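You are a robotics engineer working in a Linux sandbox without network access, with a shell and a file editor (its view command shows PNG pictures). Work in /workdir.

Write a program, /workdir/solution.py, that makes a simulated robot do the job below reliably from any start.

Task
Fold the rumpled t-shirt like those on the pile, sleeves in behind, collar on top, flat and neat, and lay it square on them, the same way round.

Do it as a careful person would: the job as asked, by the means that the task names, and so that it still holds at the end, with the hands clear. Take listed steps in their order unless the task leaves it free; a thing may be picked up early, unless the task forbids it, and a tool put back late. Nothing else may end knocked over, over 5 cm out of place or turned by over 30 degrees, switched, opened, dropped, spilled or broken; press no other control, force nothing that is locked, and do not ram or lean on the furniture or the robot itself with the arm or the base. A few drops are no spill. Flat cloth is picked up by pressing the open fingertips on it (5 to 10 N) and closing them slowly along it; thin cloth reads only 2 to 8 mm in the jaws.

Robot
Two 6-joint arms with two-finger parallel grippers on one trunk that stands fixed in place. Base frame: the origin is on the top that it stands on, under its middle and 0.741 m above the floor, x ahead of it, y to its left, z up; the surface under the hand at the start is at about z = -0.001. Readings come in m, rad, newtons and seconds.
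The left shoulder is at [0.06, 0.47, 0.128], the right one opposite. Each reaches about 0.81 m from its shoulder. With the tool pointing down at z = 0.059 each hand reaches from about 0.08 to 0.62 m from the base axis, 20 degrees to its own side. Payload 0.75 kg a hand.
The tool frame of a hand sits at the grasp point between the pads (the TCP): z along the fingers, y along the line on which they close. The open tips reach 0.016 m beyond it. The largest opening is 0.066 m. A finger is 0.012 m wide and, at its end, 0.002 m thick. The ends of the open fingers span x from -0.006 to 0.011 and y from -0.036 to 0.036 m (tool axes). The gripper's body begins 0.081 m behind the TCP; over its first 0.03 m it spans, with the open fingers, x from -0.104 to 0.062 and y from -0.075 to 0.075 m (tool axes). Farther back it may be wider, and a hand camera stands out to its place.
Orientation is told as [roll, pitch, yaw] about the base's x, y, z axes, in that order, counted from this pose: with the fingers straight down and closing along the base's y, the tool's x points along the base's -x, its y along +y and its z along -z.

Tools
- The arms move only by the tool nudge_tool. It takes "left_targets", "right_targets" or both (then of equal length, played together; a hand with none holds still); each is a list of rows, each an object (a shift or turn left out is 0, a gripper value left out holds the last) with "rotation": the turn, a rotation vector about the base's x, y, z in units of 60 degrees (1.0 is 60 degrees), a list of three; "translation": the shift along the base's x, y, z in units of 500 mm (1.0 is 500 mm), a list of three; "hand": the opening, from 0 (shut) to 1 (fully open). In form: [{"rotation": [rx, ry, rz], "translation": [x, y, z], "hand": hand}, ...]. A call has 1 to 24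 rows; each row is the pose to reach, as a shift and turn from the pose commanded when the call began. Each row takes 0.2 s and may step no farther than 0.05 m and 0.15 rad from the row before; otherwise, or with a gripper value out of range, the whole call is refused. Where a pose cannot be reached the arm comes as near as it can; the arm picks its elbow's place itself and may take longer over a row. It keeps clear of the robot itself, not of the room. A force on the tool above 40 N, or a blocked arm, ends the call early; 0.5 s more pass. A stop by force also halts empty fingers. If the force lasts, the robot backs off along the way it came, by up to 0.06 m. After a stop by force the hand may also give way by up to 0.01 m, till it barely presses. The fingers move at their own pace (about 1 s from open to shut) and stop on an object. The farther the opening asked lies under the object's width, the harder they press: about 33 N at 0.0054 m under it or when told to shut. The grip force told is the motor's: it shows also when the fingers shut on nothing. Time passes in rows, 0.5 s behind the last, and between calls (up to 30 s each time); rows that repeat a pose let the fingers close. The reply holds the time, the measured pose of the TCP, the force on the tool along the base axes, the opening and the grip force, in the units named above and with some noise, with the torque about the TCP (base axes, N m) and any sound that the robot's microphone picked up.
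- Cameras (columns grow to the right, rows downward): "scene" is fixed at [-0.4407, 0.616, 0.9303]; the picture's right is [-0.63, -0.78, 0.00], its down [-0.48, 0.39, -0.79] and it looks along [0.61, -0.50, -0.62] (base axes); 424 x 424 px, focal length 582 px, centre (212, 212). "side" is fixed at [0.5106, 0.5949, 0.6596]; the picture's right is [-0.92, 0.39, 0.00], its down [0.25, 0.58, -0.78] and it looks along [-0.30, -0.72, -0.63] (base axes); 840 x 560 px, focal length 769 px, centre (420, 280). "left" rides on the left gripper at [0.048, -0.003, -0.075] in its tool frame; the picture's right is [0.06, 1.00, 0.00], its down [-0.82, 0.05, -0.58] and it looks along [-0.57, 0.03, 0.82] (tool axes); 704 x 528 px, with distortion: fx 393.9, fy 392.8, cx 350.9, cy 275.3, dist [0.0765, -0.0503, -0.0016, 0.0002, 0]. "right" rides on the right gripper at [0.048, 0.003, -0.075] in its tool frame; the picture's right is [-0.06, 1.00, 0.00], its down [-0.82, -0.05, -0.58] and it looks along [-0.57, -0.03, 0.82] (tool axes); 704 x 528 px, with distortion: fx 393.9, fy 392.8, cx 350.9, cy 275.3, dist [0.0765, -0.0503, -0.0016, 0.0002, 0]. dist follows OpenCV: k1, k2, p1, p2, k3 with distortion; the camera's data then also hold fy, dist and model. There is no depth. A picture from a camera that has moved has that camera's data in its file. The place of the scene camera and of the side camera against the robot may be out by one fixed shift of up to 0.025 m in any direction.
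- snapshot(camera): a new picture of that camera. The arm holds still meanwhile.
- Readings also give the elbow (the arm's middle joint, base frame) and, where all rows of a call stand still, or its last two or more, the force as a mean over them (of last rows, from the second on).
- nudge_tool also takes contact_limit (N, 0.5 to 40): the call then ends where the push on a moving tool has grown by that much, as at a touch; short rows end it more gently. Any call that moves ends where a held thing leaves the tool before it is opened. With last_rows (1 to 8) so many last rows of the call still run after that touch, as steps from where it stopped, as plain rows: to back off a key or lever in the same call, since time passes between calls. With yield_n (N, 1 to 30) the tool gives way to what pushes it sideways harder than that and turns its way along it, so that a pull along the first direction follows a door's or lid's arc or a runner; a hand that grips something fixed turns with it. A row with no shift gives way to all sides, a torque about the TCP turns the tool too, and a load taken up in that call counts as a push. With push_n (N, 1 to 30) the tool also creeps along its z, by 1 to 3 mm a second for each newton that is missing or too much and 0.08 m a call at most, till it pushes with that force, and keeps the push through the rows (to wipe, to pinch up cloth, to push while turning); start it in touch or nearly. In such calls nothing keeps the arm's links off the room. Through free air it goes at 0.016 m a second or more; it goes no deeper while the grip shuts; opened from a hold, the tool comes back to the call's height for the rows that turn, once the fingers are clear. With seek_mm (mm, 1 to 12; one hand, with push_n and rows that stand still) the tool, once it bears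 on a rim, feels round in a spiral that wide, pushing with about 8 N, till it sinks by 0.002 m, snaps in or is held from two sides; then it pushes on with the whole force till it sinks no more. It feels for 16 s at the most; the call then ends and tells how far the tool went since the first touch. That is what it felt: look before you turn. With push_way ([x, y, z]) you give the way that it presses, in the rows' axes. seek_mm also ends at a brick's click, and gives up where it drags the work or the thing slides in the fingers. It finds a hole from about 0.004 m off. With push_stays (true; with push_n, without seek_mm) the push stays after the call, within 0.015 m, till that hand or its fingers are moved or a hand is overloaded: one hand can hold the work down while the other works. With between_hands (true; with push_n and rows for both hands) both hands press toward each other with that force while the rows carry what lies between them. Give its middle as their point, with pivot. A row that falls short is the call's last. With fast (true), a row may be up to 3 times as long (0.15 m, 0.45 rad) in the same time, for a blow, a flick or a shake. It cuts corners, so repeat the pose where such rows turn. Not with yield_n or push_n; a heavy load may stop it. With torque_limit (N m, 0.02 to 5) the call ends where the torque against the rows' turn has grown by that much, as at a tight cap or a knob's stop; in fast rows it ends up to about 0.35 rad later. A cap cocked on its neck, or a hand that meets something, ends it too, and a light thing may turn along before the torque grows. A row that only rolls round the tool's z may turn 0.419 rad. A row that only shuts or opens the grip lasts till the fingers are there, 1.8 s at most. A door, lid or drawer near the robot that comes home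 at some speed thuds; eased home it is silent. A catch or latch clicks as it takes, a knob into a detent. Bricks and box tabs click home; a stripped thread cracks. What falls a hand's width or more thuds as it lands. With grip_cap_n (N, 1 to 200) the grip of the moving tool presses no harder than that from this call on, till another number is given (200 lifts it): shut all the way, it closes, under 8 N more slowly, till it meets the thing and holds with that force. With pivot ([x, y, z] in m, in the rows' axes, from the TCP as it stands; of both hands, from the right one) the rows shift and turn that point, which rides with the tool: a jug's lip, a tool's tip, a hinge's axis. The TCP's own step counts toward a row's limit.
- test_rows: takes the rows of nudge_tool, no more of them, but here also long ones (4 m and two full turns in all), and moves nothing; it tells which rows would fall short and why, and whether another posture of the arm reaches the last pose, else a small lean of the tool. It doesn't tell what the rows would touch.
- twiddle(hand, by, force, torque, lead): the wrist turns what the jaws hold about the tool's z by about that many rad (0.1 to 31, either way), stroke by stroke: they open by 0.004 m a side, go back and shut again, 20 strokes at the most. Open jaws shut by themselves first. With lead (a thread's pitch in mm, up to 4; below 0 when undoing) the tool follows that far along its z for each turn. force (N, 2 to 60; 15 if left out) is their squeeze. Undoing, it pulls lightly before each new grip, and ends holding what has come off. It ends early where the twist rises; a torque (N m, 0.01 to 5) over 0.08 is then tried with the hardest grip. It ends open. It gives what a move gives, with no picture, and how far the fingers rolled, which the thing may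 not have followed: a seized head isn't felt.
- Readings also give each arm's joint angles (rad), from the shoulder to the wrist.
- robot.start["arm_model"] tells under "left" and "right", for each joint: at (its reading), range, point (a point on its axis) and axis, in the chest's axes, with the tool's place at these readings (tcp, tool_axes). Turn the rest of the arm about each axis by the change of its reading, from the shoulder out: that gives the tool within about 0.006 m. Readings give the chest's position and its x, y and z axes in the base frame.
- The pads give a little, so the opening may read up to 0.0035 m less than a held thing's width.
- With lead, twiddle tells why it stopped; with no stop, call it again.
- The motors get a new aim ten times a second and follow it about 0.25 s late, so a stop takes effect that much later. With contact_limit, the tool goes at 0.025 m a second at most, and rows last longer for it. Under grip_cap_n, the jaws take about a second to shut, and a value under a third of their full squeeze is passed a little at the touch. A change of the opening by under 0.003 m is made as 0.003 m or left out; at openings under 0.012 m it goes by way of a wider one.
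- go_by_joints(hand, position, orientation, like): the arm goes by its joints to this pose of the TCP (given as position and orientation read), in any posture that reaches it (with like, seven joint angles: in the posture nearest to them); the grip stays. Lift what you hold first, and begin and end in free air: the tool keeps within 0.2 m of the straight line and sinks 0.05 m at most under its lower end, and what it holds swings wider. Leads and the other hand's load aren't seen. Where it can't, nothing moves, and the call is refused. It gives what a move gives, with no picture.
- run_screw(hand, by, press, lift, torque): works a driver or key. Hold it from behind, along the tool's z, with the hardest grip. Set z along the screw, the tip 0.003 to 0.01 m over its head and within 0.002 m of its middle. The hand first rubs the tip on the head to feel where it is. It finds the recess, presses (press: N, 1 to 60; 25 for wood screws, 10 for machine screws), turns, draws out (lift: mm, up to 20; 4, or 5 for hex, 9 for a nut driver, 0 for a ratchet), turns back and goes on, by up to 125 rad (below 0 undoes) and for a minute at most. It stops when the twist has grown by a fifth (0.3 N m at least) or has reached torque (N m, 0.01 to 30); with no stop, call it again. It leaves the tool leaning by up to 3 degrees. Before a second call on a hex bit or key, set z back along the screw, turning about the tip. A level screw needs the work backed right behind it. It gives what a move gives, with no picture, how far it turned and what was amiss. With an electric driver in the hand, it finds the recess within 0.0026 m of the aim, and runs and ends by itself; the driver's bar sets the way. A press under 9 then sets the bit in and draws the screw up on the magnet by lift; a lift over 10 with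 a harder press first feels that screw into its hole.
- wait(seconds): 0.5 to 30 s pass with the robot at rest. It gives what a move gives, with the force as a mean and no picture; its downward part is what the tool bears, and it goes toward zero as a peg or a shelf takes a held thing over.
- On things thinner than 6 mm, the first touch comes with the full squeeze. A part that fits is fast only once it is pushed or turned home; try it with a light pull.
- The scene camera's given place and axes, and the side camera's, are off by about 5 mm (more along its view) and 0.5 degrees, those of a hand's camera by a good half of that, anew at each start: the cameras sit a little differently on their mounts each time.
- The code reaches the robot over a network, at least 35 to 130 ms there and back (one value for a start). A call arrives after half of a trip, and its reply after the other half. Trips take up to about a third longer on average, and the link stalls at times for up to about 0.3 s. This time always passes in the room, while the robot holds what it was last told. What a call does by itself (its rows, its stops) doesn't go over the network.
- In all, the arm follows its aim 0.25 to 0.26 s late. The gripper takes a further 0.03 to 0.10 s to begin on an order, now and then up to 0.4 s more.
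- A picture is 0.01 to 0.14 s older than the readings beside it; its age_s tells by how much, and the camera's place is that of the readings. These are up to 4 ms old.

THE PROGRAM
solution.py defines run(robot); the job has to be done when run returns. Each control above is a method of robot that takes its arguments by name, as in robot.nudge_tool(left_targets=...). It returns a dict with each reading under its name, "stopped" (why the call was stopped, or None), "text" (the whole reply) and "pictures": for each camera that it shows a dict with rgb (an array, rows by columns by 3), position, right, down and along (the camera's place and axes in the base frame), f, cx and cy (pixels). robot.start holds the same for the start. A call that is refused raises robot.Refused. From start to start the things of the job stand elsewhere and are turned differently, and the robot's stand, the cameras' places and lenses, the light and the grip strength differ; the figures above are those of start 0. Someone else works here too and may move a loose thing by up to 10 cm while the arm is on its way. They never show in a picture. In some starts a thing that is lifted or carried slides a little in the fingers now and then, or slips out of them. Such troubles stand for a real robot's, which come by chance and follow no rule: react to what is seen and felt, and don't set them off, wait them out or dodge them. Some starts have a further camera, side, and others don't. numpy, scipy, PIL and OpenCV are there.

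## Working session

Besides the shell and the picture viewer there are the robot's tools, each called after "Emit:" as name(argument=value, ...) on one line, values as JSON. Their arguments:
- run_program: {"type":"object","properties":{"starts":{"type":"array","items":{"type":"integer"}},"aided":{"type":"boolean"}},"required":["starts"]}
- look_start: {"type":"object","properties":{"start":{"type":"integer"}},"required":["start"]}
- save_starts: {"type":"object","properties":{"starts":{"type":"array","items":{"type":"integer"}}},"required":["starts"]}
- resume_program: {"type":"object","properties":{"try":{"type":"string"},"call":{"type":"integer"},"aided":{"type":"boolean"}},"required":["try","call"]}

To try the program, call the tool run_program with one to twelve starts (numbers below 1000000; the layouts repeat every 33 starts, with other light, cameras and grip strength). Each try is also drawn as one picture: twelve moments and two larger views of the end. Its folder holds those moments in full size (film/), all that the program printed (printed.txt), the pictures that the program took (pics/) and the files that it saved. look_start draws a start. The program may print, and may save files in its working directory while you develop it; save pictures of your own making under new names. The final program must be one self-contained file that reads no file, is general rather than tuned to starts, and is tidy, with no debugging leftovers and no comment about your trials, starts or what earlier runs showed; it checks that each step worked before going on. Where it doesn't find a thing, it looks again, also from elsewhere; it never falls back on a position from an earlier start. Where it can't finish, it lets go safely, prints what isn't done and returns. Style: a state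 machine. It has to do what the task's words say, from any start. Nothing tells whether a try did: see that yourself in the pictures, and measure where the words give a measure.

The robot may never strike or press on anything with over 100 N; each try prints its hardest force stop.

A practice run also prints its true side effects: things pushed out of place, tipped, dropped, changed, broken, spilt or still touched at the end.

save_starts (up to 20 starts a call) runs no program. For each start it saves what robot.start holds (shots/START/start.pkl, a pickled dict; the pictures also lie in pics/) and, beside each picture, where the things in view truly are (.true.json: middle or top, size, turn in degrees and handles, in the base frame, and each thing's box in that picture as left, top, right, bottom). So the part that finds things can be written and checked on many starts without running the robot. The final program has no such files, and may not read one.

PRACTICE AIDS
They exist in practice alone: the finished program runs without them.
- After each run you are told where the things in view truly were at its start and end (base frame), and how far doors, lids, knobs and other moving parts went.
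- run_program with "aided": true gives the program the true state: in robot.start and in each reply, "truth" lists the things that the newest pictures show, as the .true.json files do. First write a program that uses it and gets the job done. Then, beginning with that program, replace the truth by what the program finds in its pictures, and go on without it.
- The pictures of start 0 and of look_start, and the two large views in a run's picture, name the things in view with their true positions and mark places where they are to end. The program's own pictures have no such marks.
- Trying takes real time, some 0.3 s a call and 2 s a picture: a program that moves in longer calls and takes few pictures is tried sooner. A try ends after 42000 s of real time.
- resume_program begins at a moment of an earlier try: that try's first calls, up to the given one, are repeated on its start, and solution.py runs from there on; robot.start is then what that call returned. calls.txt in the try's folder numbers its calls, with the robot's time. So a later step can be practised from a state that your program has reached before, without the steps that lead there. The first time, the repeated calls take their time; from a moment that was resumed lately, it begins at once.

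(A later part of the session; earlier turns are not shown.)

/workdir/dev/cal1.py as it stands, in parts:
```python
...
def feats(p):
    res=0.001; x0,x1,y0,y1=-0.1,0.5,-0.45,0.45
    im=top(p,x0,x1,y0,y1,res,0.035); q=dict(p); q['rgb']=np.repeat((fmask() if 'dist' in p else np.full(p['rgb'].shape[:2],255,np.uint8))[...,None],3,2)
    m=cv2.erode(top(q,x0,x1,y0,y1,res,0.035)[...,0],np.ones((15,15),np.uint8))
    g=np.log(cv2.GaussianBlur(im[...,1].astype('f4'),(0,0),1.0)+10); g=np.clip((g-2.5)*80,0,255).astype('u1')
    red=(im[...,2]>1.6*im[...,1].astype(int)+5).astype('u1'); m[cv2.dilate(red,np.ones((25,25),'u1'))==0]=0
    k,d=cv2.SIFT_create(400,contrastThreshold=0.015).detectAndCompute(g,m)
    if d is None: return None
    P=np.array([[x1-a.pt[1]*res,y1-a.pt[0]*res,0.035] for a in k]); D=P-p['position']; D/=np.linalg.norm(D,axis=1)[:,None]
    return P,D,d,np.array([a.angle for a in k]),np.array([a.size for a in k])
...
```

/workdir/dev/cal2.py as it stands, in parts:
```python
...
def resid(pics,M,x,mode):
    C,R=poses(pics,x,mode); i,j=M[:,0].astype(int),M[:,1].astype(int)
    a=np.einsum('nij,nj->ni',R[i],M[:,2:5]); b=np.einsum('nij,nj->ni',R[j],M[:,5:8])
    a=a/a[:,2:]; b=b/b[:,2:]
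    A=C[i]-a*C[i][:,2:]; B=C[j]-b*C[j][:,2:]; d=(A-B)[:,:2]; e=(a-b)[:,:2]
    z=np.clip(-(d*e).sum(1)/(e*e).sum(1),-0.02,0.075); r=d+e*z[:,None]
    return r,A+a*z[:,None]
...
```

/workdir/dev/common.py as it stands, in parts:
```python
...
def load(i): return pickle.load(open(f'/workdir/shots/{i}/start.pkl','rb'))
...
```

```bash
cd /workdir; mkdir -p src; cat > src/a_base.py <<'EOF'
import cv2
import numpy as np
from scipy import ndimage
from scipy.optimize import least_squares
from scipy.spatial.transform import Rotation

cv2.setNumThreads(1)

# ---------------------------------------------------------------- geometry

UP = np.array([0.0, 0.0, 1.0])


def rot_y(a):
    c, s = np.cos(a), np.sin(a)
    return np.array([[c, 0, s], [0, 1.0, 0], [-s, 0, c]])


def rot_z(a):
    c, s = np.cos(a), np.sin(a)
    return np.array([[c, -s, 0], [s, c, 0], [0, 0, 1.0]])


def rot(vector):
    return Rotation.from_rotvec(vector).as_matrix()


def rotvec(matrix):
    return Rotation.from_matrix(matrix).as_rotvec()


def norm(v):
    return np.linalg.norm(v, axis=-1)


def unit(v):
    v = np.asarray(v, float)
    return v / (norm(v)[..., None] + 1e-12)


def heading(v):
    return np.arctan2(v[1], v[0])


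def way(angle):
    return np.array([np.cos(angle), np.sin(angle)])


def across(v):
    return np.array([-v[1], v[0]])


def wrap(angle):
    return (angle + np.pi) % (2 * np.pi) - np.pi


def at(xy, z):
    return np.array([xy[0], xy[1], z], float)


def tool_axes(yaw, lean=0.0):
    """Fingers down, closing across `yaw`, their tips swung towards `yaw` by `lean`."""
    return rot_z(yaw) @ rot_y(np.pi - lean)


# ---------------------------------------------------------------- the arms

UPPER_ARM, FOREARM, HAND, UPPER_ARM_BEND = 0.3059, 0.3, 0.1998, 0.1958
JOINT_LOW = np.array([-2.96, -1.73, 0.12, -2.0, -1.75, -2.9])
JOINT_HIGH = np.array([2.96, 1.16, 3.0, 2.0, 2.1, 2.9])
TIP = 0.016
FULL_OPENING = 0.066
CAMERA_PLACE = np.array([0.048, 0.0, -0.075])
CAMERA_TILT = 0.61
ROW_STEP, ROW_TURN, MAX_ROWS = 0.048, 0.145, 24
# Spheres (x, y, z, radius) in tool axes that wrap the hand.
HAND_SPHERES = np.array([
    [0, 0, -0.035, 0.022], [0, 0.048, -0.1, 0.036], [0, -0.048, -0.1, 0.036],
    [-0.082, 0, -0.108, 0.038], [0.045, 0, -0.085, 0.022], [0, 0, -0.15, 0.04],
    [0, 0, -0.2, 0.04]])


def pose_of(reply, name):
    turn = Rotation.from_euler("xyz", reply[name + "_orientation"]).as_matrix()
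    return np.array(reply[name + "_position"], float), turn @ tool_axes(0.0)


class Arm:
    """One arm. Joints and poses are the true ones: the readings plus the fitted offsets."""

    def __init__(self, name, side):
        self.name, self.side = name, side
        self.shoulder = np.array([0.06, 0.47 * side, 0.128])
        self.offsets = np.zeros(6)
        self.mount = np.zeros(6)
        self.joints = None
        self.commanded = None
        self.hand = 1.0

    def read_joints(self, reply):
        q, s = reply[self.name + "_joint angles"], -self.side
        return np.array([s * q[0], q[1], q[3], s * q[4], q[5], s * q[6]])

    def links(self, q):
        waist = rot_z(q[0])
        elbow = self.shoulder + UPPER_ARM * (waist @ rot_y(q[1] + UPPER_ARM_BEND))[:, 2]
        forearm = waist @ rot_y(q[1] + q[2])
        wrist = elbow + FOREARM * forearm[:, 2]
        return elbow, wrist, forearm @ rot_z(q[3]) @ rot_y(q[4]) @ rot_z(q[5])

    def forward(self, q):
        _, wrist, axes = self.links(q)
        return wrist + HAND * axes[:, 2], axes

    def inverse(self, place, axes):
        """The joints for a pose of the tool, or None where it is out of reach."""
        wrist = place - HAND * axes[:, 2] - self.shoulder
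        reach = norm(wrist)
        if not 0.12 < reach < 0.598:
            return None
        waist, slope = heading(wrist), np.arctan2(norm(wrist[:2]), wrist[2])
        gap = UPPER_ARM ** 2 - FOREARM ** 2
        upper = slope - np.arccos((reach ** 2 + gap) / (2 * UPPER_ARM * reach)) - UPPER_ARM_BEND
        fore = slope + np.arccos((reach ** 2 - gap) / (2 * FOREARM * reach))
        m = (rot_z(waist) @ rot_y(fore)).T @ axes
        s = 1.0 if m[0, 2] > -0.3 * abs(m[1, 2]) else -1.0
        q = np.array([waist, upper, fore - upper, np.arctan2(s * m[1, 2], s * m[0, 2]),
                      s * np.arccos(np.clip(m[2, 2], -1, 1)), np.arctan2(s * m[2, 1], -s * m[2, 0])])
        return q if (q > JOINT_LOW).all() and (q < JOINT_HIGH).all() else None

    def spheres(self, q):
        elbow, wrist, axes = self.links(q)
        hand = wrist + (HAND_SPHERES[:, :3] + HAND * UP) @ axes.T
        forearm = elbow + np.linspace(0, 0.85, 6)[:, None] * (wrist - elbow)
        return np.vstack([hand, forearm]), np.r_[HAND_SPHERES[:, 3], np.full(6, 0.04)]

    def bearing(self, xy):
        return heading(np.asarray(xy)[:2] - self.shoulder[:2])

    @property
    def pose(self):
        return self.forward(self.joints)


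class Rig:
    """Both arms behind the robot's controls."""

    def __init__(self, robot):
        self.robot, self.reply = robot, robot.start
        self.left, self.right = Arm("left", 1), Arm("right", -1)
        self.arms = (self.left, self.right)
        for arm in self.arms:
            self.adopt_reading(arm)

    def adopt_reading(self, arm):
        arm.commanded = pose_of(self.reply, arm.name)
        arm.joints = arm.read_joints(self.reply) + arm.offsets

    def anchor(self, arm):
        """Rise to an absolute pose, so that the base of the relative rows is known."""
        place = pose_of(self.reply, arm.name)[0] + 0.02 * UP
        angles = list(self.reply[arm.name + "_orientation"])
        axes = pose_of(self.reply, arm.name)[1]
        self.reply = self.robot.go_by_joints(hand=arm.name, position=place.tolist(), orientation=angles)
        self.adopt_reading(arm)
        arm.commanded = place, axes

    def measured(self, arm):
        return arm.forward(arm.read_joints(self.reply) + arm.offsets)

    def opening(self, arm):
        return self.reply[arm.name + "_opening"]

    def play(self, paths, fast=False, **options):
        """Run rows of (joints, opening) for each arm. Tells whether they ran to their end."""
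        scale = 3.0 if fast else 1.0
        rows = {arm: [] for arm in paths}
        last = {arm: arm.commanded for arm in paths}
        for step in zip(*paths.values()):
            goals = {arm: arm.forward(q - arm.offsets) for arm, (q, _) in zip(paths, step)}
            shifts = {arm: (p - last[arm][0], rotvec(r @ last[arm][1].T)) for arm, (p, r) in goals.items()}
            parts = 1 + int(max(max(norm(d) / 0.0495, norm(t) / 0.149) for d, t in shifts.values()) / scale)
            for arm, (_, hand) in zip(paths, step):
                (p, r), (d, t) = last[arm], shifts[arm]
                rows[arm] += [(p + f * d, rot(f * t) @ r, hand) for f in np.arange(1, parts + 1) / parts]
            last = goals
        if fast:
            options["fast"] = True
        for first in range(0, len(next(iter(rows.values()))), MAX_ROWS):
            batch = {arm: rows[arm][first:first + MAX_ROWS] for arm in rows}
            targets = {arm.name + "_targets": [
                {"translation": ((p - arm.commanded[0]) / 0.5).tolist(),
                 "rotation": (rotvec(r @ arm.commanded[1].T) / np.radians(60)).tolist(),
                 "hand": float(hand)} for p, r, hand in batch[arm]] for arm in batch}
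            self.reply = self.robot.nudge_tool(**targets, **options)
            for arm in batch:
                arm.commanded, arm.hand = batch[arm][-1][:2], batch[arm][-1][2]
            DEV.call(self, batch, options)  #DEV
            if self.reply["stopped"]:
                for arm in batch:
                    self.adopt_reading(arm)
                return False
        for arm in paths:
            arm.joints = paths[arm][-1][0]
        return True

    def snapshot(self, arm):
        picture = self.robot.snapshot(camera=arm.name)["pictures"][arm.name]
        return View(picture, arm, arm.read_joints(self.reply))


EOF
cat > src/b_vision.py <<'EOF'
# ---------------------------------------------------------------- pictures

# Where the open fingers show in a hand camera, as shares of the picture's width and height.
FINGER_OUTLINES = (np.array([[0, 0.40], [0.325, 0.30], [0.35, 0.44], [0.195, 1], [0, 1]]),
                   np.array([[1, 0.33], [0.675, 0.275], [0.66, 0.44], [0.805, 1], [1, 1]]))
REDNESS = 0.42


class Grid:
    """A map of the table: rows run along -x, columns along -y."""

    def __init__(self, low, high, step):
        self.high, self.step = np.asarray(high, float), step
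        self.shape = tuple(np.round((self.high - low) / step).astype(int))

    def points(self):
        return self.place(np.stack(np.indices(self.shape), -1))

    def place(self, cell):
        return self.high - np.asarray(cell) * self.step

    def cell(self, place):
        return (self.high - np.asarray(place)) / self.step

    def sample(self, image, place):
        cell = np.moveaxis(self.cell(place), -1, 0)
        return ndimage.map_coordinates(image, cell, order=1, mode="nearest")

    def polygon(self, corners):
        image = np.zeros(self.shape, np.uint8)
        cv2.fillPoly(image, [np.round(self.cell(corners)[:, ::-1] * 16).astype(np.int32)], 1, shift=4)
        return image > 0


def disc(radius):
    size = 2 * int(round(radius)) + 1
    return cv2.getStructuringElement(cv2.MORPH_ELLIPSE, (size, size))


def grow(mask, radius):
    change = cv2.dilate if radius > 0 else cv2.erode
    return change(mask.astype(np.uint8), disc(abs(radius))) > 0


class View:
    """A picture of a hand camera, placed by the arm's calibration."""

    def __init__(self, picture, arm, joints):
        self.picture, self.arm, self.joints = picture, arm, joints
        self.rgb = np.ascontiguousarray(picture["rgb"], np.uint8)
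        place, axes = arm.forward(joints)
        self.local_place = axes.T @ (np.asarray(picture["position"]) - place)
        self.local_axes = axes.T @ np.stack([picture[k] for k in ("right", "down", "along")], 1)
        self.free = np.full(self.rgb.shape[:2], 255, np.uint8)
        size = self.rgb.shape[1::-1]
        cv2.fillPoly(self.free, [(outline * size).astype(np.int32) for outline in FINGER_OUTLINES], 0)

    def pose(self, errors=None):
        errors = np.r_[self.arm.offsets, self.arm.mount] if errors is None else errors
        place, axes = self.arm.forward(self.joints + errors[:6])
        return place + axes @ (self.local_place + errors[9:]), axes @ rot(errors[6:9]) @ self.local_axes

    def project(self, points):
        place, axes = self.pose()
        local = ((points - place) @ axes).astype(np.float32)
        depth = np.maximum(local[..., 2], 1e-3)
        x, y = local[..., 0] / depth, local[..., 1] / depth
        c = self.picture
        k1, k2, p1, p2, k3 = (float(k) for k in c.get("dist", np.zeros(5)))
        r = np.minimum(x * x + y * y, 1.6)
        bend = 1 + r * (k1 + r * (k2 + r * k3))
        u = c["cx"] + c["f"] * (x * bend + 2 * p1 * x * y + p2 * (r + 2 * x * x))
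        v = c["cy"] + c.get("fy", c["f"]) * (y * bend + p1 * (r + 2 * y * y) + 2 * p2 * x * y)
        return np.where(r < 1.6, u, -9).astype(np.float32), v.astype(np.float32)

    def from_above(self, grid, height):
        """The picture cast on a level plane, and where it is free of the fingers."""
        u, v = self.project(np.dstack([grid.points(), np.full(grid.shape, height)]))
        return cv2.remap(self.rgb, u, v, cv2.INTER_LINEAR), cv2.remap(self.free, u, v, cv2.INTER_LINEAR) == 255


def redness(rgb):
    rgb = cv2.GaussianBlur(rgb.astype(np.float32), (0, 0), 0.8)
    return np.log((rgb[..., 0] + 3) / (rgb[..., 1] + 3))


def find_features(view):
    grid, height = Grid((-0.12, -0.45), (0.5, 0.45), 0.001), 0.03
    rgb, free = view.from_above(grid, height)
    mask = grow(free, -7) & grow(redness(rgb) > 0.5, 12)
    green = np.log(cv2.GaussianBlur(rgb[..., 1].astype(np.float32), (0, 0), 1.0) + 10)
    grey = np.clip((green - 2.5) * 80, 0, 255).astype(np.uint8)
    keys, codes = cv2.SIFT_create(400, contrastThreshold=0.015).detectAndCompute(grey, mask.astype(np.uint8))
    if len(keys) < 8:
        return None
    places = grid.place([k.pt[::-1] for k in keys])
    eye, axes = view.pose()
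    rays = (np.c_[places, np.full(len(keys), height)] - eye) @ axes
    return places, rays, codes, np.radians([k.angle for k in keys]), np.array([k.size for k in keys])


def match_views(views):
    """Rows of: two views' numbers, and the rays under which they see one spot of cloth."""
    features, found = [find_features(view) for view in views], []
    for i, a in enumerate(features):
        for j, b in enumerate(features[:i]):
            if a is None or b is None:
                continue
            pairs = [(m.distance, m.queryIdx, m.trainIdx) for m, rival in cv2.BFMatcher().knnMatch(a[2], b[2], k=2)
                     if m.distance < 0.75 * rival.distance]
            rows = [(i, j, *a[1][u], *b[1][v]) for _, u, v in sorted(pairs)
                    if norm(a[0][u] - b[0][v]) < 0.1 and abs(wrap(a[3][u] - b[3][v])) < 0.44
                    and 0.75 < a[4][u] / b[4][v] < 1.33 and a[4][u] < 16]
            if len(rows) >= 5:
                found += rows[:25]
    return np.array(found).reshape(-1, 8)


def calibrate(arms, views, touches):
    """Fit joint offsets and camera mounts so that the views agree and all touches are level.

    Returns the table's height and the spots that were triangulated."""
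    matches = match_views(views)
    first, second = matches[:, :2].astype(int).T
    spread = np.r_[np.tile(np.r_[np.radians([0.6, 0.5, 0.5, 1.6, 1.2, 2.8, 0.25, 0.25, 0.25]), [0.002] * 3], 2), 0.006]
    usual_table = -0.005

    def errors(x, arm):
        return x[:24].reshape(2, 12)[arms.index(arm)]

    def meet(x):
        eyes, axes = map(np.array, zip(*(view.pose(errors(x, view.arm)) for view in views)))
        a = np.einsum("nij,nj->ni", axes[first], matches[:, 2:5])
        b = np.einsum("nij,nj->ni", axes[second], matches[:, 5:8])
        a, b = a / a[:, 2:], b / b[:, 2:]
        foot = eyes[first] - a * eyes[first, 2:]
        gap, slant = foot - eyes[second] + b * eyes[second, 2:], a - b
        z = np.clip(-(gap * slant).sum(1) / ((slant ** 2).sum(1) + 1e-9), -0.02, 0.075)[:, None]
        return (gap + slant * z)[:, :2], foot + a * z

    def misfit(x, scale):
        miss = meet(x)[0]
        miss = unit(miss) * np.sqrt(np.log1p((norm(miss) / scale) ** 2))[:, None]
        level = [(tip_height(*arm.forward(q + errors(x, arm)[:6])) - usual_table - x[24]) / 0.001 for arm, q in touches]
        return np.r_[0.7 * miss.ravel(), level, x / spread]

    x = np.zeros(25)
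    for scale in (0.02, 0.004, 0.0015):
        x = least_squares(misfit, x, x_scale=spread, max_nfev=12, args=(scale,)).x
    for arm in arms:
        arm.joints = arm.joints - arm.offsets + errors(x, arm)[:6]
        arm.offsets, arm.mount = errors(x, arm)[:6], errors(x, arm)[6:]
    miss, spots = meet(x)
    DEV.log('cal', len(miss), np.percentile(norm(miss), [50, 80]) * 1e3, [np.degrees(a.offsets) for a in arms], usual_table + x[24])  #DEV
    return usual_table + x[24], spots[norm(miss) < 0.002]


def tip_height(place, axes):
    """Height of the lowest corner of the shut fingertips."""
    return min((place + axes @ [x, 0, TIP])[2] for x in (-0.006, 0.011))


EOF
cat > src/dev.py <<'EOF'
import os
os.environ['OPENBLAS_NUM_THREADS'] = '1'
import pickle, time, numpy as np
np.set_printoptions(precision=3, suppress=True, linewidth=200)
class DEV:
    t0 = time.time(); n = 0; truth = None; k = 0; quiet = False
    @staticmethod
    def log(*a):
        if DEV.quiet: return
        if os.environ.get('OFFLINE'): return print(*a)
        with open('log.txt', 'a') as f: print(f'[{time.time()-DEV.t0:.0f} c{DEV.n}]', *a, file=f)
    @staticmethod
    def call(rig, batch, options):
        r = rig.reply
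        extra = [l for l in r['text'].split('\n') if not l.startswith(('left', 'right', 'chest', 'time_s'))]
        with open('moves.txt', 'a') as f:
            print(f'[{time.time()-DEV.t0:.0f} c{DEV.n}] t', r['time_s'], len(next(iter(batch.values()))), options, *[f"| {a.name[0]} {a.commanded[0]} err {np.round(1e3*(np.array(r[a.name+'_position'])-a.commanded[0]))} F {r[a.name+'_wrist_force']} op {a.hand:.2f} {r[a.name+'_opening']} {r[a.name+'_finger_force']}" for a in batch], *extra, file=f)
    @staticmethod
    def save(name, obj):
        if os.environ.get('OFFLINE'): return
        with open(name + '.pkl', 'wb') as f: pickle.dump(obj, f)
    @staticmethod
    def views(views):
        import cv2
        return [({k: (cv2.imencode('.png', v)[1] if k == 'rgb' else v) for k, v in w.picture.items()}, w.arm.name, w.joints, w.arm.offsets, w.arm.mount) for w in views]
    @staticmethod
    def shirt():
        return DEV.truth
    class Spy:
        def __init__(s, robot):
            s._r = robot; s.start = robot.start; s.Refused = robot.Refused; s._see(robot.start)
        def _see(s, r):
            for t in r.get('truth') or []:
                if t['name'] == 'red t-shirt': DEV.truth = t
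        def __getattr__(s, k):
            def f(**kw):
                r = getattr(s._r, k)(**kw); DEV.n += 1; s._see(r); return r
            return f
EOF
cat > dev/e4.py <<'EOF'
def eye_joints(arm, eye, target, top):
    along = unit(np.asarray(target) - eye)
    right = unit(np.cross(along, at(way(top), 0)))
    axes = np.stack([np.cross(right, along), right, along], 1) @ rot_y(CAMERA_TILT)
    return arm.inverse(eye - axes @ CAMERA_PLACE, axes)
EOF
cat src/dev.py src/a_base.py src/b_vision.py dev/e4.py > dev/sol.py; cd dev; OFFLINE=1 python3 -c "
from sol import *
a=Arm('left',1)
for eye,tg in [((.25,.25,.5),(.22,.2,0)),((.25,.08,.5),(.22,.05,0)),((.33,.15,.5),(.35,.15,0)),((.14,.2,.5),(.1,.2,0)),((.25,.25,.4),(.22,.2,0)),((.25,.2,.35),(.2,-.1,0)),((.25,.3,.26),(.2,.15,0)),((.25,.08,.26),(.2,-.15,0)),((.25,-.05,.45),(.2,-.15,0))]:
  print(eye,tg)
  for t in range(-180,180,30):
    q=eye_joints(a,np.array(eye),tg,np.radians(t))
    if q is not None:
      c,r=a.spheres(q); print('   ',t,q.round(2),'xmax %.2f ymin %.2f post %.2f'%((c[:,0]+r).max(),(c[:,1]-r).min(),(norm(c[:,:2])-r).min()))
"
```

```text
(0.25, 0.25, 0.5) (0.22, 0.2, 0)
    -120 [-0.44 -0.18  1.31 -0.79  1.95 -1.82] xmax 0.35 ymin 0.24 post 0.34
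    -90 [-0.49 -0.36  1.47 -0.64  1.67 -2.27] xmax 0.33 ymin 0.24 post 0.33
    -60 [-0.7  -0.46  1.53 -0.29  1.46 -2.89] xmax 0.30 ymin 0.24 post 0.29
    -30 [-1.01 -0.44  1.49  0.19  1.5   2.66] xmax 0.27 ymin 0.20 post 0.26
    0 [-1.19 -0.3   1.35  0.48  1.76  2.09] xmax 0.26 ymin 0.17 post 0.24
    30 [-1.22 -0.11  1.15  0.59  2.06  1.68] xmax 0.27 ymin 0.15 post 0.19
(0.25, 0.08, 0.5) (0.22, 0.05, 0)
    -120 [-0.86  0.24  0.77 -0.68  1.82 -2.19] xmax 0.35 ymin 0.07 post 0.24
    -90 [-0.96  0.04  1.03 -0.41  1.52 -2.64] xmax 0.33 ymin 0.07 post 0.21
    -30 [-1.28  0.1   0.93  0.34  1.62  2.46] xmax 0.27 ymin 0.03 post 0.15
(0.33, 0.15, 0.5) (0.35, 0.15, 0)
    -120 [-0.61  0.35  0.55 -0.67  2.05 -2.02] xmax 0.43 ymin 0.14 post 0.35
    -90 [-0.66  0.07  0.97 -0.45  1.66 -2.36] xmax 0.41 ymin 0.14 post 0.31
    -30 [-1.   -0.03  1.11  0.29  1.48  2.74] xmax 0.34 ymin 0.10 post 0.26
    0 [-1.12  0.13  0.91  0.59  1.75  2.24] xmax 0.34 ymin 0.07 post 0.22
(0.14, 0.2, 0.5) (0.1, 0.2, 0)
    -150 [-0.87 -0.16  1.27 -0.77  2.06 -1.77] xmax 0.28 ymin 0.15 post 0.23
    -120 [-0.89 -0.33  1.42 -0.64  1.79 -2.19] xmax 0.24 ymin 0.19 post 0.23
    -90 [-1.08 -0.46  1.5  -0.34  1.57 -2.76] xmax 0.22 ymin 0.19 post 0.23
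    -60 [-1.4  -0.46  1.49  0.13  1.56  2.81] xmax 0.19 ymin 0.19 post 0.20
    -30 [-1.62 -0.34  1.38  0.47  1.77  2.21] xmax 0.16 ymin 0.15 post 0.16
    0 [-1.66 -0.16  1.21  0.61  2.06  1.78] xmax 0.15 ymin 0.12 post 0.14
(0.25, 0.25, 0.4) (0.22, 0.2, 0)
    -150 [-0.49 -0.09  1.57 -0.7   1.96 -1.16] xmax 0.39 ymin 0.20 post 0.34
    -120 [-0.43 -0.27  1.76 -0.76  1.7  -1.56] xmax 0.35 ymin 0.23 post 0.34
    -90 [-0.48 -0.46  1.9  -0.68  1.4  -2.06] xmax 0.33 ymin 0.24 post 0.33
    -60 [-0.69 -0.58  1.97 -0.35  1.15 -2.79] xmax 0.30 ymin 0.23 post 0.29
    -30 [-1.   -0.56  1.93  0.17  1.17  2.6 ] xmax 0.27 ymin 0.20 post 0.26
    0 [-1.19 -0.42  1.8   0.45  1.44  1.94] xmax 0.26 ymin 0.17 post 0.24
    30 [-1.21 -0.23  1.62  0.5   1.75  1.48] xmax 0.27 ymin 0.14 post 0.19
    60 [-1.14 -0.06  1.43  0.42  2.02  1.09] xmax 0.30 ymin 0.10 post 0.19
(0.25, 0.2, 0.35) (0.2, -0.1, 0)
    -180 [-0.64  0.09  1.57 -0.93  1.76 -0.42] xmax 0.41 ymin 0.12 post 0.28
    -150 [-0.58  0.01  1.76 -1.11  1.63 -0.66] xmax 0.40 ymin 0.14 post 0.28
    -120 [-0.54 -0.14  2.02 -1.33  1.38 -0.99] xmax 0.36 ymin 0.15 post 0.28
    -90 [-0.63 -0.37  2.26 -1.48  0.94 -1.51] xmax 0.33 ymin 0.15 post 0.27
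    -60 [-0.88 -0.51  2.29 -1.1   0.41 -2.48] xmax 0.29 ymin 0.15 post 0.24
    -30 [-1.08 -0.5   2.18  0.09  0.43  2.21] xmax 0.27 ymin 0.14 post 0.21
    0 [-1.18 -0.42  2.03  0.34  0.75  1.62] xmax 0.26 ymin 0.13 post 0.18
    30 [-1.2  -0.3   1.83  0.3   1.07  1.29] xmax 0.27 ymin 0.10 post 0.15
    60 [-1.13 -0.13  1.57  0.12  1.43  0.98] xmax 0.30 ymin 0.06 post 0.16
    90 [-0.97  0.05  1.34 -0.17  1.75  0.56] xmax 0.34 ymin 0.04 post 0.22
    120 [-0.82  0.13  1.31 -0.49  1.87  0.14] xmax 0.37 ymin 0.05 post 0.25
    150 [-0.72  0.13  1.41 -0.74  1.84 -0.17] xmax 0.40 ymin 0.09 post 0.28
(0.25, 0.3, 0.26) (0.2, 0.15, 0)
    -180 [-0.43  0.02  1.95 -0.68  1.78 -0.14] xmax 0.41 ymin 0.21 post 0.35
    -150 [-0.31 -0.03  2.1  -0.87  1.7  -0.44] xmax 0.40 ymin 0.24 post 0.35
    -120 [-0.21 -0.16  2.31 -1.08  1.54 -0.8 ] xmax 0.36 ymin 0.26 post 0.35
    -90 [-0.19 -0.39  2.52 -1.24  1.27 -1.3 ] xmax 0.33 ymin 0.26 post 0.35
    -60 [-0.36 -0.64  2.6  -1.17  0.87 -2.  ] xmax 0.29 ymin 0.26 post 0.33
    0 [-0.93 -0.67  2.44  0.11  0.7   2.03] xmax 0.26 ymin 0.22 post 0.27
    30 [-1.01 -0.51  2.27  0.24  1.01  1.47] xmax 0.27 ymin 0.20 post 0.23
    60 [-0.96 -0.31  2.06  0.12  1.32  1.1 ] xmax 0.30 ymin 0.15 post 0.22
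    90 [-0.82 -0.14  1.89 -0.07  1.58  0.76] xmax 0.34 ymin 0.13 post 0.27
    120 [-0.68 -0.02  1.83 -0.29  1.74  0.44] xmax 0.37 ymin 0.15 post 0.30
    150 [-0.55  0.02  1.86 -0.49  1.79  0.14] xmax 0.40 ymin 0.18 post 0.33
(0.25, 0.08, 0.26) (0.2, -0.15, 0)
    -180 [-0.85  0.42  1.39 -0.99  1.53 -0.39] xmax 0.41 ymin -0.00 post 0.24
    -150 [-0.81  0.35  1.62 -1.21  1.37 -0.57] xmax 0.40 ymin 0.02 post 0.24
    -120 [-0.82  0.23  1.91 -1.54  1.13 -0.79] xmax 0.36 ymin 0.03 post 0.23
    -90 [-0.94  0.06  2.15  1.16 -0.72  2.09] xmax 0.33 ymin 0.03 post 0.19
    -60 [-1.13 -0.04  2.18  0.66 -0.24  1.97] xmax 0.29 ymin 0.03 post 0.16
    -30 [-1.25 -0.04  2.07  1.    0.18  1.18] xmax 0.27 ymin 0.02 post 0.12
    0 [-1.3   0.    1.91  0.61  0.51  1.23] xmax 0.26 ymin 0.01 post 0.10
    30 [-1.3   0.09  1.69  0.38  0.85  1.1 ] xmax 0.27 ymin -0.02 post 0.09
    60 [-1.23  0.24  1.4   0.12  1.24  0.85] xmax 0.30 ymin -0.06 post 0.14
    90 [-1.1   0.42  1.13 -0.22  1.59  0.45] xmax 0.34 ymin -0.08 post 0.18
    120 [-0.98  0.49  1.09 -0.54  1.69  0.06] xmax 0.37 ymin -0.07 post 0.21
    150 [-0.9   0.47  1.22 -0.78  1.63 -0.2 ] xmax 0.40 ymin -0.04 post 0.24
(0.25, -0.05, 0.45) (0.2, -0.15, 0)
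    -90 [-1.11  0.37  0.82 -0.43  1.23 -2.74] xmax 0.33 ymin -0.07 post 0.16
    -60 [-1.24  0.35  0.82 -0.02  1.21  2.87] xmax 0.30 ymin -0.07 post 0.15
```

```bash
cd /workdir; cat > src/c_motion.py <<'EOF'
# ---------------------------------------------------------------- the room

POST_FOOT, POST_POLE = 0.05, 0.022
PLATE_FRONT, PLATE_INNER = 0.165, 0.365
PILE_HEIGHT = 0.04


class Trouble(Exception):
    """A step cannot be done from here."""


class Room:
    """What the hands have to keep clear of, as far as it is known."""

    def __init__(self):
        self.table = -0.005
        self.edges = []
        self.walls = []
        self.pile = None

    def clearance(self, arm, q):
        centres, radii = arm.spheres(q)
        xy, z = centres[:, :2], centres[:, 2]
        gaps = [norm(xy) - POST_POLE, np.hypot(np.maximum(norm(xy) - POST_FOOT, 0), np.maximum(z - 0.06, 0)),
                z - self.table + 0.01]
        gaps += [offset - xy @ normal - 0.01 for normal, offset in self.walls]
        if self.pile is not None:
            gaps.append(np.hypot(np.maximum(self.pile.outside(xy), 0), np.maximum(z - self.pile.top, 0)))
        return (np.min(gaps, 0) - radii).min()


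def gap_between(arm, q, other, other_q):
    (a, ra), (b, rb) = arm.spheres(q), other.spheres(other_q)
    return (norm(a[:, None] - b) - ra[:, None] - rb).min()


def eye_joints(arm, eye, target, top):
    """Joints that put the hand camera at `eye`, facing `target`, the picture's top towards `top`."""
    along = unit(np.asarray(target) - eye)
    right = unit(np.cross(along, at(way(top), 0)))
    axes = np.stack([np.cross(right, along), right, along], 1) @ rot_y(CAMERA_TILT)
    return arm.inverse(eye - axes @ CAMERA_PLACE, axes)


class Mover(Rig):
    """Moves of the empty hands."""

    def __init__(self, robot):
        super().__init__(robot)
        self.room = Room()

    def other(self, arm):
        return self.left if arm is self.right else self.right

    def rest_joints(self, arm):
        place = np.array([0.27, 0.38 * arm.side, 0.24])
        return arm.inverse(place, tool_axes(arm.bearing(place)))

    def sweep(self, start, goal):
        """Postures on the straight way through joint space."""
        shares = np.linspace(0, 1, 9)
        count = 1
        for arm in goal:
            poses = [arm.forward(start[arm] + f * (goal[arm] - start[arm])) for f in shares]
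            for (p, r), (p2, r2) in zip(poses, poses[1:]):
                count = max(count, 8 * norm(p2 - p) / ROW_STEP, 8 * norm(rotvec(r2 @ r.T)) / ROW_TURN)
        count = int(np.ceil(count))
        return [{arm: start[arm] + k / count * (goal[arm] - start[arm]) for arm in goal} for k in range(1, count + 1)]

    def margin(self, posture):
        """The least gap of the moving arms to the room and to each other."""
        left, right = (posture.get(arm, arm.joints) for arm in self.arms)
        return min(gap_between(self.left, left, self.right, right),
                   *(self.room.clearance(arm, q) for arm, q in posture.items()))

    def travel(self, goal, hand=1.0):
        """Go to these joints through free air, by way of the rest posture if need be."""
        start = {arm: arm.joints for arm in goal}
        floor = {arm: min(arm.pose[0][2], arm.forward(goal[arm])[0][2], 0.12) - 0.02 for arm in goal}

        def safety(path):
            return min(min(self.margin(step), *(arm.forward(q)[0][2] - floor[arm] for arm, q in step.items()))
                       for step in path)

        needed = min(safety([start, goal]), 0.01) - 0.003
        path = self.sweep(start, goal)
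        for share in (0.3, 0.6, 1.0):
            if safety(path) >= needed:
                break
            middle = {arm: (1 - share) * (start[arm] + goal[arm]) / 2 + share * self.rest_joints(arm) for arm in goal}
            for arm in goal:
                middle[arm][5] = (start[arm][5] + goal[arm][5]) / 2
            path = max(path, self.sweep(start, middle) + self.sweep(middle, goal), key=safety)
        if not self.play({arm: [(step[arm], hand) for step in path] for arm in goal}):
            raise Trouble("an arm was stopped on its way")

    def rest(self, arms):
        goal = {arm: self.rest_joints(arm) for arm in arms if norm(arm.joints - self.rest_joints(arm)) > 0.1}
        if goal:
            self.travel(goal)

    def touch_table(self, arm, xy):
        """Set the shut fingertips lightly on the table. Returns the joints' readings there."""
        axes = tool_axes(arm.bearing(xy))
        above, near = (arm.inverse(at(xy, self.room.table + z), axes) for z in (0.14, TIP + 0.022))
        self.travel({arm: above}, hand=0.0)
        self.play({arm: [(near, 0.0)]})
        self.play({arm: [(near, 0.0)] * 16}, push_n=4)
        DEV.log(self.reply['text'])  #DEV
        joints = arm.read_joints(self.reply)
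        self.play({arm: [(above, 0.0)]})
        return joints


EOF
cat > dev/e4.py <<'EOF'
OVERVIEW = [((.25,.25,.5),(.22,.2),-120),((.14,.2,.5),(.1,.2),-120),((.33,.17,.48),(.40,.15),-90),((.25,.3,.28),(.2,.17),-160),((.25,.22,.35),(.2,-.1),110),((.25,.3,.28),(.2,.17),40),((.25,.25,.45),(.3,.2),0)]
def run(robot):
    robot=DEV.Spy(robot); M=Mover(robot); views=[]
    for a in M.arms: M.anchor(a); DEV.log(M.reply['text'])
    M.rest(M.arms)
    for eye,tg,top in OVERVIEW:
        M.travel({a:eye_joints(a,np.array(eye)*[1,a.side,1],at(tg,0)*[1,a.side,1],np.radians(top)*a.side) for a in M.arms})
        views+=[M.snapshot(a) for a in M.arms]
    M.rest(M.arms)
    calibrate(M.arms,views,[])
    T=[np.array(t['centre'][:2]) for t in robot.start['truth']]
    touches=[]
    for a in M.arms:
        xy=max([np.array([x,y*a.side]) for x,y in [(.25,.45),(.0,.25),(.15,.02),(.3,.1)]],key=lambda p:min(0.2,min(norm(p-t) for t in T)))
        touches.append((a,M.touch_table(a,xy))); DEV.log('touch',xy,tip_height(*a.forward(touches[-1][1]+a.offsets)))
        M.rest([a])
    calibrate(M.arms,views,touches)
    DEV.save('survey',(DEV.views(views),[(a.name,q) for a,q in touches]))
EOF
cat src/dev.py src/[abc]_*.py dev/e4.py > solution.py
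```

```text
(no output)
```

Emit:
run_program(starts=[6,17], aided=true)

```text
start 6: the program ran to its end; ended at 46 s after 35 calls; force stops 0; side effects: none; picture: runs/006_start6/film.png
truly, at the start (base frame, m): red t-shirt middle [0.157, 0.155, 0.021], its own corners (two of the hem, then the upper outer ends) [[0.104, 0.136, 0.002], [0.161, 0.16, 0.001], [0.184, 0.09, 0.0], [0.123, 0.273, 0.001]], the middle of its top edge [0.206, 0.186, 0.001], 22% lying open; folded red t-shirt middle [0.105, -0.216, 0.03], turned -88.0 degrees; folded red t-shirt middle [0.118, -0.207, 0.009], turned -90.0 degrees
truly, at the end (base frame, m): red t-shirt middle [0.157, 0.155, 0.021], its own corners (two of the hem, then the upper outer ends) [[0.104, 0.136, 0.002], [0.161, 0.16, 0.001], [0.184, 0.09, 0.0], [0.123, 0.273, 0.001]], the middle of its top edge [0.206, 0.186, 0.001], 22% lying open; folded red t-shirt middle [0.105, -0.216, 0.03], turned -88.0 degrees; folded red t-shirt middle [0.118, -0.207, 0.009], turned -90.0 degrees

start 17: the program ran to its end; ended at 47 s after 35 calls; force stops 0; side effects: none; picture: runs/006_start17/film.png
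truly, at the start (base frame, m): red t-shirt middle [0.194, -0.159, 0.021], its own corners (two of the hem, then the upper outer ends) [[0.243, -0.132, 0.002], [0.191, -0.165, 0.001], [0.157, -0.099, 0.0], [0.246, -0.27, 0.0]], the middle of its top edge [0.151, -0.197, 0.001], 22% lying open; folded red t-shirt middle [0.279, 0.204, 0.03], turned 92.0 degrees; folded red t-shirt middle [0.267, 0.196, 0.009], turned 90.0 degrees
truly, at the end (base frame, m): red t-shirt middle [0.194, -0.159, 0.021], its own corners (two of the hem, then the upper outer ends) [[0.243, -0.132, 0.002], [0.191, -0.165, 0.001], [0.157, -0.099, 0.0], [0.246, -0.27, 0.0]], the middle of its top edge [0.151, -0.197, 0.001], 22% lying open; folded red t-shirt middle [0.279, 0.204, 0.03], turned 92.0 degrees; folded red t-shirt middle [0.267, 0.196, 0.009], turned 90.0 degrees
```

```bash
cd /workdir; d=$(ls -d runs/*_start6 | tail -1); grep -v -E '^(left|right|chest)' $d/log.txt; cut -c1-330 $d/moves.txt
```

```text
[1 c1] time_s: 1.4
[2 c2] time_s: 2.3
[26 c25] cal 438 [0.413 1.364] [array([-0.   , -0.199, -0.866,  3.201, -0.91 , -1.771]), array([-0.   , -0.149, -0.126, -0.295,  0.97 ,  3.092])] -0.005
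[31 c28] time_s: 35.3
[32 c29] touch [0.25 0.45] 0.0027650635055248354
[36 c33] time_s: 44.0
[37 c34] touch [ 0.25 -0.45] 0.0003889435319467775
[40 c35] cal 468 [0.425 1.559] [array([ 0.   , -0.012, -0.824,  3.228, -0.934, -1.825]), array([ 0.   , -0.308, -0.239, -0.306,  1.039,  3.086])] 0.001573122034769614
[3 c3] t 3.7 4 {} | l [0.27 0.38 0.24] err [ 0. -1. -2.] F [5.3, -2.5, 3.9] op 1.00 0.0659 0.2 | r [ 0.27 -0.38  0.24] err [ 5. -0. -4.] F [5.4, 2.4, 3.1] op 1.00 0.0659 0.1
[4 c4] t 7.0 13 {} | l [0.243 0.238 0.412] err [ 3.  2. -7.] F [-5.6, 3.7, -7.2] op 1.00 0.0659 0.0 | r [ 0.243 -0.238  0.412] err [ 2. -1. -7.] F [-5.9, -3.7, -7.2] op 1.00 0.0659 0.1
[7 c7] t 8.5 3 {} | l [0.131 0.197 0.411] err [ 4.  0. -3.] F [3.4, -2.4, 5.7] op 1.00 0.0659 0.0 | r [ 0.131 -0.197  0.411] err [ 4.  3. -3.] F [4.8, 3.3, 7.3] op 1.00 0.0659 0.1
[9 c10] t 10.3 5 {} | l [0.343 0.163 0.392] err [-1.  1. -7.] F [-5.9, 4.8, -6.4] op 1.00 0.0659 0.0 | r [ 0.343 -0.163  0.392] err [-3.  2. -7.] F [-6.2, -4.9, -8.1] op 1.00 0.0659 0.1
[12 c13] t 13.4 11 {} | l [0.232 0.262 0.201] err [ 2.  0. -1.] F [1.5, -1.0, 3.1] op 1.00 0.0659 0.0 | r [ 0.232 -0.262  0.201] err [ 1.  1. -2.] F [2.2, 2.2, 2.7] op 1.00 0.0659 0.0
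[14 c16] t 16.4 11 {} | l [0.239 0.163 0.283] err [-1.  2. -7.] F [-6.0, 6.9, -5.8] op 1.00 0.0659 0.1 | r [ 0.239 -0.163  0.283] err [ 0. -2. -7.] F [-6.7, -6.3, -5.2] op 1.00 0.0659 0.0
[17 c19] t 19.7 12 {} | l [0.239 0.265 0.199] err [-0. -1. -4.] F [3.2, -5.6, 2.0] op 1.00 0.0659 0.1 | r [ 0.239 -0.265  0.199] err [ 0.  0. -5.] F [4.1, 4.9, 2.2] op 1.00 0.0659 0.0
[20 c22] t 22.1 7 {} | l [0.263 0.24  0.363] err [ 1.  1. -9.] F [-1.0, 4.9, -6.7] op 1.00 0.0659 0.0 | r [ 0.263 -0.24   0.363] err [ 1. -2. -8.] F [-1.3, -4.8, -6.4] op 1.00 0.0659 0.0
[24 c25] t 26.9 20 {} | l [0.27 0.38 0.24] err [ 1. -1. -3.] F [5.8, -2.9, 2.9] op 1.00 0.0659 0.0 | r [ 0.27 -0.38  0.24] err [ 1.  2. -3.] F [5.5, 2.7, 3.2] op 1.00 0.0659 0.0
[28 c26] t 30.3 3 {} | l [0.242 0.44  0.13 ] err [ 0.  2. -1.] F [4.6, -0.9, 0.7] op 0.00 0.0 19.0
[28 c27] t 31.5 3 {} | l [0.24  0.443 0.029] err [-1.  1. -0.] F [1.8, 0.5, 2.8] op 0.00 0.0 19.3
[31 c28] t 35.3 16 {'push_n': 4} | l [0.24  0.443 0.029] err [ -2.   2. -14.] F [1.6, 1.3, 6.8] op 0.00 0.0 19.0
[32 c29] t 36.5 3 {} | l [0.242 0.44  0.13 ] err [ -6.   2. -21.] F [-1.1, 0.8, -4.3] op 0.00 0.0 19.2
[32 c30] t 37.7 3 {} | l [0.26  0.372 0.235] err [ -6.   5. -20.] F [-4.6, 2.8, -3.5] op 1.00 0.0659 0.1
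[33 c31] t 39.0 3 {} | r [ 0.253 -0.449  0.134] err [-1.  2. -1.] F [6.0, 2.5, 2.3] op 0.00 0.0 19.1
[34 c32] t 40.2 3 {} | r [ 0.252 -0.449  0.032] err [ 0.  1. -0.] F [1.1, 2.4, 2.7] op 0.00 0.0 18.9
[36 c33] t 44.0 16 {'push_n': 4} | r [ 0.252 -0.449  0.032] err [  1.   0. -17.] F [-2.3, 0.2, 14.1] op 0.00 0.0 18.6
[37 c34] t 45.2 3 {} | r [ 0.253 -0.449  0.134] err [ -4.  -1. -25.] F [-0.7, 0.1, -3.7] op 0.00 0.0 18.9
[38 c35] t 46.4 3 {} | r [ 0.273 -0.378  0.239] err [ -4.   0. -25.] F [-4.9, -2.7, -3.4] op 1.00 0.0659 0.1
```

```bash
cd /workdir; cat > dev/off.py <<'EOF'
import os,sys,pickle,glob,json
os.environ['OFFLINE']='1'
src=''.join(open(f).read() for f in ['/workdir/src/dev.py']+sorted(glob.glob('/workdir/src/[a-z]_*.py')))
open('/tmp/sol_all.py','w').write(src); exec(compile(src,'/tmp/sol_all.py','exec'))
def mkviews(raw,arms=None,cal=True):
    arms=arms or (Arm('left',1),Arm('right',-1)); out=[]
    for p,n,q,off,mount in raw:
        a=arms[n=='right']; a.joints=q
        if cal: a.offsets,a.mount=off,mount
        p=dict(p); p['rgb']=cv2.imdecode(p['rgb'],1); out.append(View(p,a,q))
    return arms,out
def tile(ims,cols,path='/workdir/pics/m.png',scale=1):
    h=max(i.shape[0] for i in ims); w=max(i.shape[1] for i in ims)
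    ims=[np.pad(i if i.ndim==3 else np.dstack([i]*3),((0,h-i.shape[0]+2),(0,w-i.shape[1]+2),(0,0))) for i in ims]
    ims+=[ims[0]*0]*(-len(ims)%cols)
    im=np.vstack([np.hstack(ims[r:r+cols]) for r in range(0,len(ims),cols)])
    if scale!=1: im=cv2.resize(im,None,fx=scale,fy=scale,interpolation=cv2.INTER_AREA)
    cv2.imwrite(path,np.ascontiguousarray(im[...,::-1]))
def label(im,t):
    im=np.ascontiguousarray(im); cv2.putText(im,str(t),(3,14),0,0.5,(0,0,0),3); cv2.putText(im,str(t),(3,14),0,0.5,(255,255,0),1); return im
EOF
cd dev; python3 -c "
from off import *
raw,t=pickle.load(open('../runs/006_start6/survey.pkl','rb')); arms,V=mkviews(raw)
g=Grid((-0.3,-0.7),(0.8,0.7),0.004)
tile([v.from_above(g,0)[0] for v in V],5)
m=match_views(V); import collections; print(collections.Counter(map(tuple,m[:,:2].astype(int).tolist())))
"
```

```text
Counter({(2, 0): 25, (6, 0): 25, (10, 0): 25, (10, 6): 25, (12, 0): 25, (12, 6): 25, (12, 8): 25, (12, 10): 25, (8, 0): 23, (12, 2): 22, (10, 8): 20, (13, 1): 20, (11, 7): 16, (10, 2): 15, (6, 2): 14, (3, 1): 13, (7, 1): 13, (8, 2): 12, (8, 6): 11, (9, 1): 10, (7, 3): 9, (11, 1): 9, (5, 1): 8, (13, 11): 8, (13, 3): 7, (13, 7): 7, (11, 3): 6, (12, 9): 5})
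```

View /workdir/pics/m.png

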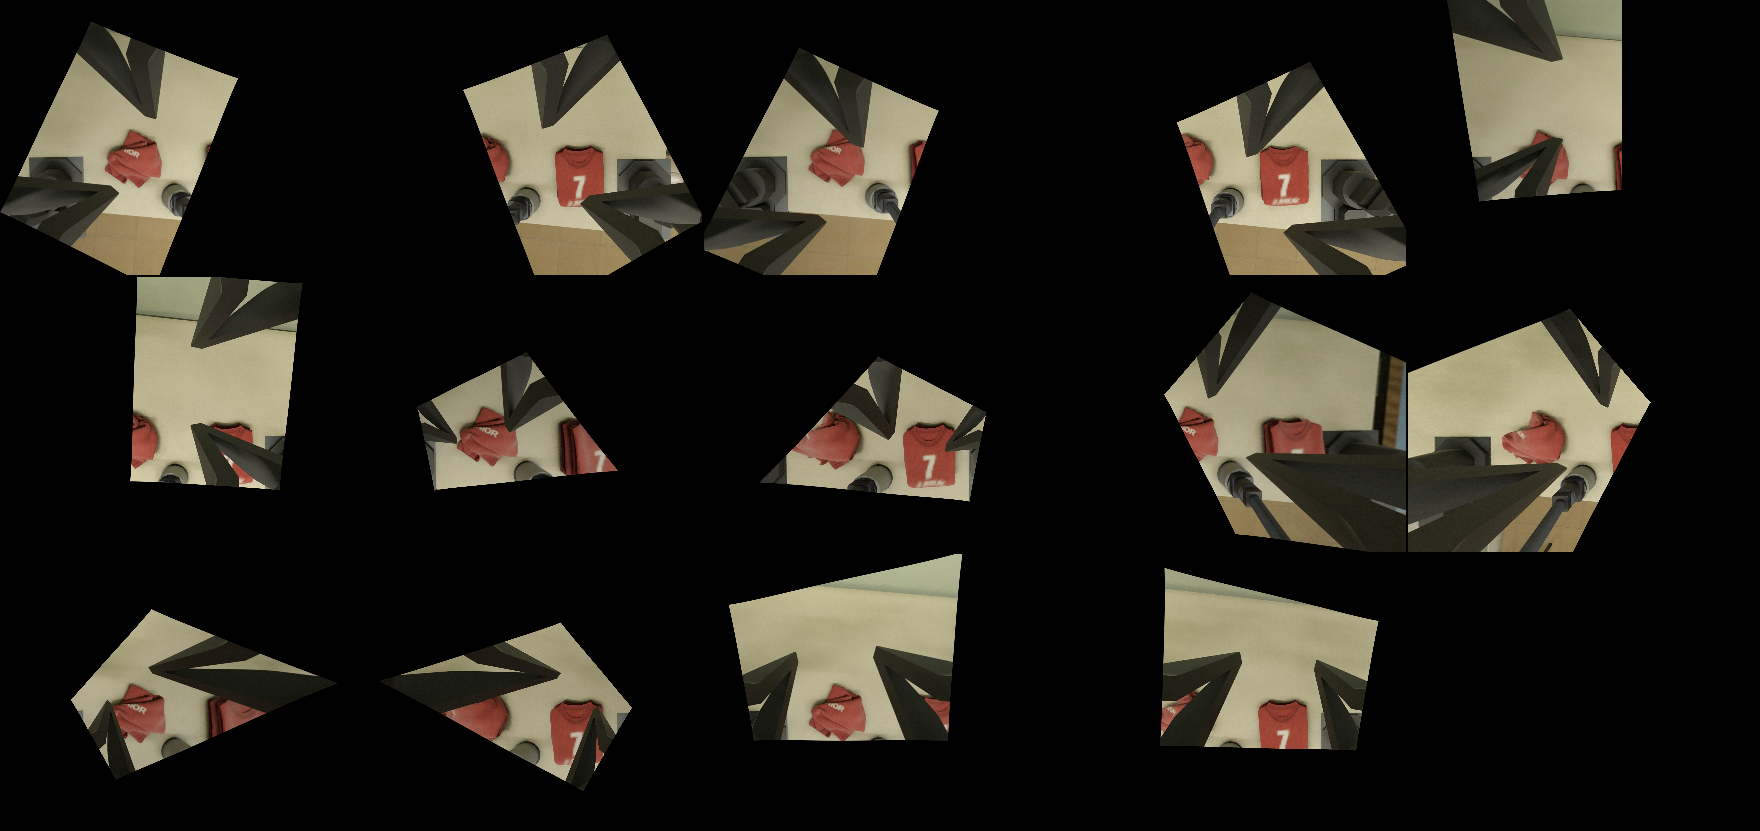

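```bash
cd /workdir
python3 - <<'EOF'
import re
s=open('src/c_motion.py').read()
s=s.replace('''        DEV.log(self.reply['text'])  #DEV
        joints = arm.read_joints(self.reply)
        self.play({arm: [(above, 0.0)]})
        return joints
''','''        joints = arm.read_joints(self.reply)
        self.play({arm: [(above, 0.0)]})
        self.anchor(arm)
        return joints

    def vantage(self, arm, xy, height, turn):
        """Joints for a view of `xy` from as nearly above as can be; `turn` is the picture's top
        counted from the arm's own direction."""
        bearing = arm.bearing(xy)
        for back in np.arange(0, 0.4, 0.04):
            eye = at(xy - back * way(bearing), height)
            for top in turn + np.array([0, 0.3, -0.3]):
                q = eye_joints(arm, eye, at(xy, 0), bearing + top)
                if q is not None and q[4] > 0.3 and self.room.clearance(arm, q) > 0.025:
                    return q
        return None
''')
open('src/c_motion.py','w').write(s)
EOF
cat > dev/e4.py <<'EOF'
OVERVIEW = [((.25,.25,.5),(.22,.2),-120),((.12,.2,.48),(.0,.2),-130),((.33,.17,.48),(.40,.15),-90),((.27,.25,.47),(.4,.22),-10)]
def run(robot):
    robot=DEV.Spy(robot); M=Mover(robot); views=[]
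    for a in M.arms: M.anchor(a)
    M.rest(M.arms)
    for eye,tg,top in OVERVIEW:
        M.travel({a:eye_joints(a,np.array(eye)*[1,a.side,1],at(tg,0)*[1,a.side,1],np.radians(top)*a.side) for a in M.arms})
        views+=[M.snapshot(a) for a in M.arms]
    M.rest(M.arms)
    M.room.walls=[(np.array([1.,0]),0.48),(np.array([-1.,0]),0.15)]
    g=Grid((-0.15,-0.45),(0.5,0.45),0.005); red=0
    for v in views:
        rgb,free=v.from_above(g,0.03); red=red+(free&(redness(rgb)>0.6))
    P=g.points()[red>0]; C=np.array([P[P[:,1].argmax()],P[P[:,1].argmin()]])
    for _ in range(10):
        k=norm(P[:,None]-C).argmin(1); C=np.array([P[k==i].mean(0) for i in (0,1)])
    for a,(own,far) in zip(M.arms,(C,C[::-1])):
        for xy,h,turn in ((own,0.3,-2.0),(far,0.4,-0.7),(far,0.36,1.0),(own,0.4,0.6),(own,0.3,2.0)):
            q=M.vantage(a,xy,h,turn*a.side)
            if q is None: DEV.log('none',a.name,xy,h,turn); continue
            M.travel({a:q}); views.append(M.snapshot(a))
        M.rest([a])
    calibrate(M.arms,views,[])
    touches=[]
    for a in M.arms:
        xy=max([np.array([x,y*a.side]) for x in (0,.1,.2,.25) for y in (0,.1,.2,.27) if np.hypot(x,y)>0.14]+[np.array([.25,.42*a.side])],key=lambda p:min(0.1,norm(P-p).min())-0.1*norm(p-[.25,0]))
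        touches.append((a,M.touch_table(a,xy))); DEV.log('touch',xy,tip_height(*a.forward(touches[-1][1]+a.offsets)))
        M.rest([a])
    DEV.save('survey',(DEV.views(views),[(a.name,q) for a,q in touches]))
    DEV.save('truth',robot.snapshot(camera='scene')['truth']+[t for v in TR for t in v])
TR=[]
_s=Rig.snapshot
def snap(self,arm):
    r=self.robot.snapshot(camera=arm.name); TR.append(r['truth']); return View(r['pictures'][arm.name],arm,arm.read_joints(self.reply))
Rig.snapshot=snap
EOF
cat src/dev.py src/[abc]_*.py dev/e4.py > solution.py; OFFLINE=1 python3 -c "
from solution import *
a=Arm('left',1)
for eye,tg,top in OVERVIEW: print(eye_joints(a,np.array(eye),at(tg,0),np.radians(top)))"; rm -rf __pycache__; df -h /workdir
```

```text
[-0.439 -0.182  1.314 -0.792  1.95  -1.817]
[-0.9   -0.347  1.559 -0.816  1.815 -2.105]
[-0.622 -0.051  1.215 -0.442  1.472 -2.215]
[-1.164 -0.435  1.713  0.721  1.336  2.168]
Filesystem      Size  Used Avail Use% Mounted on
/dev/vda        252G  2.0G   80G   3% /
```

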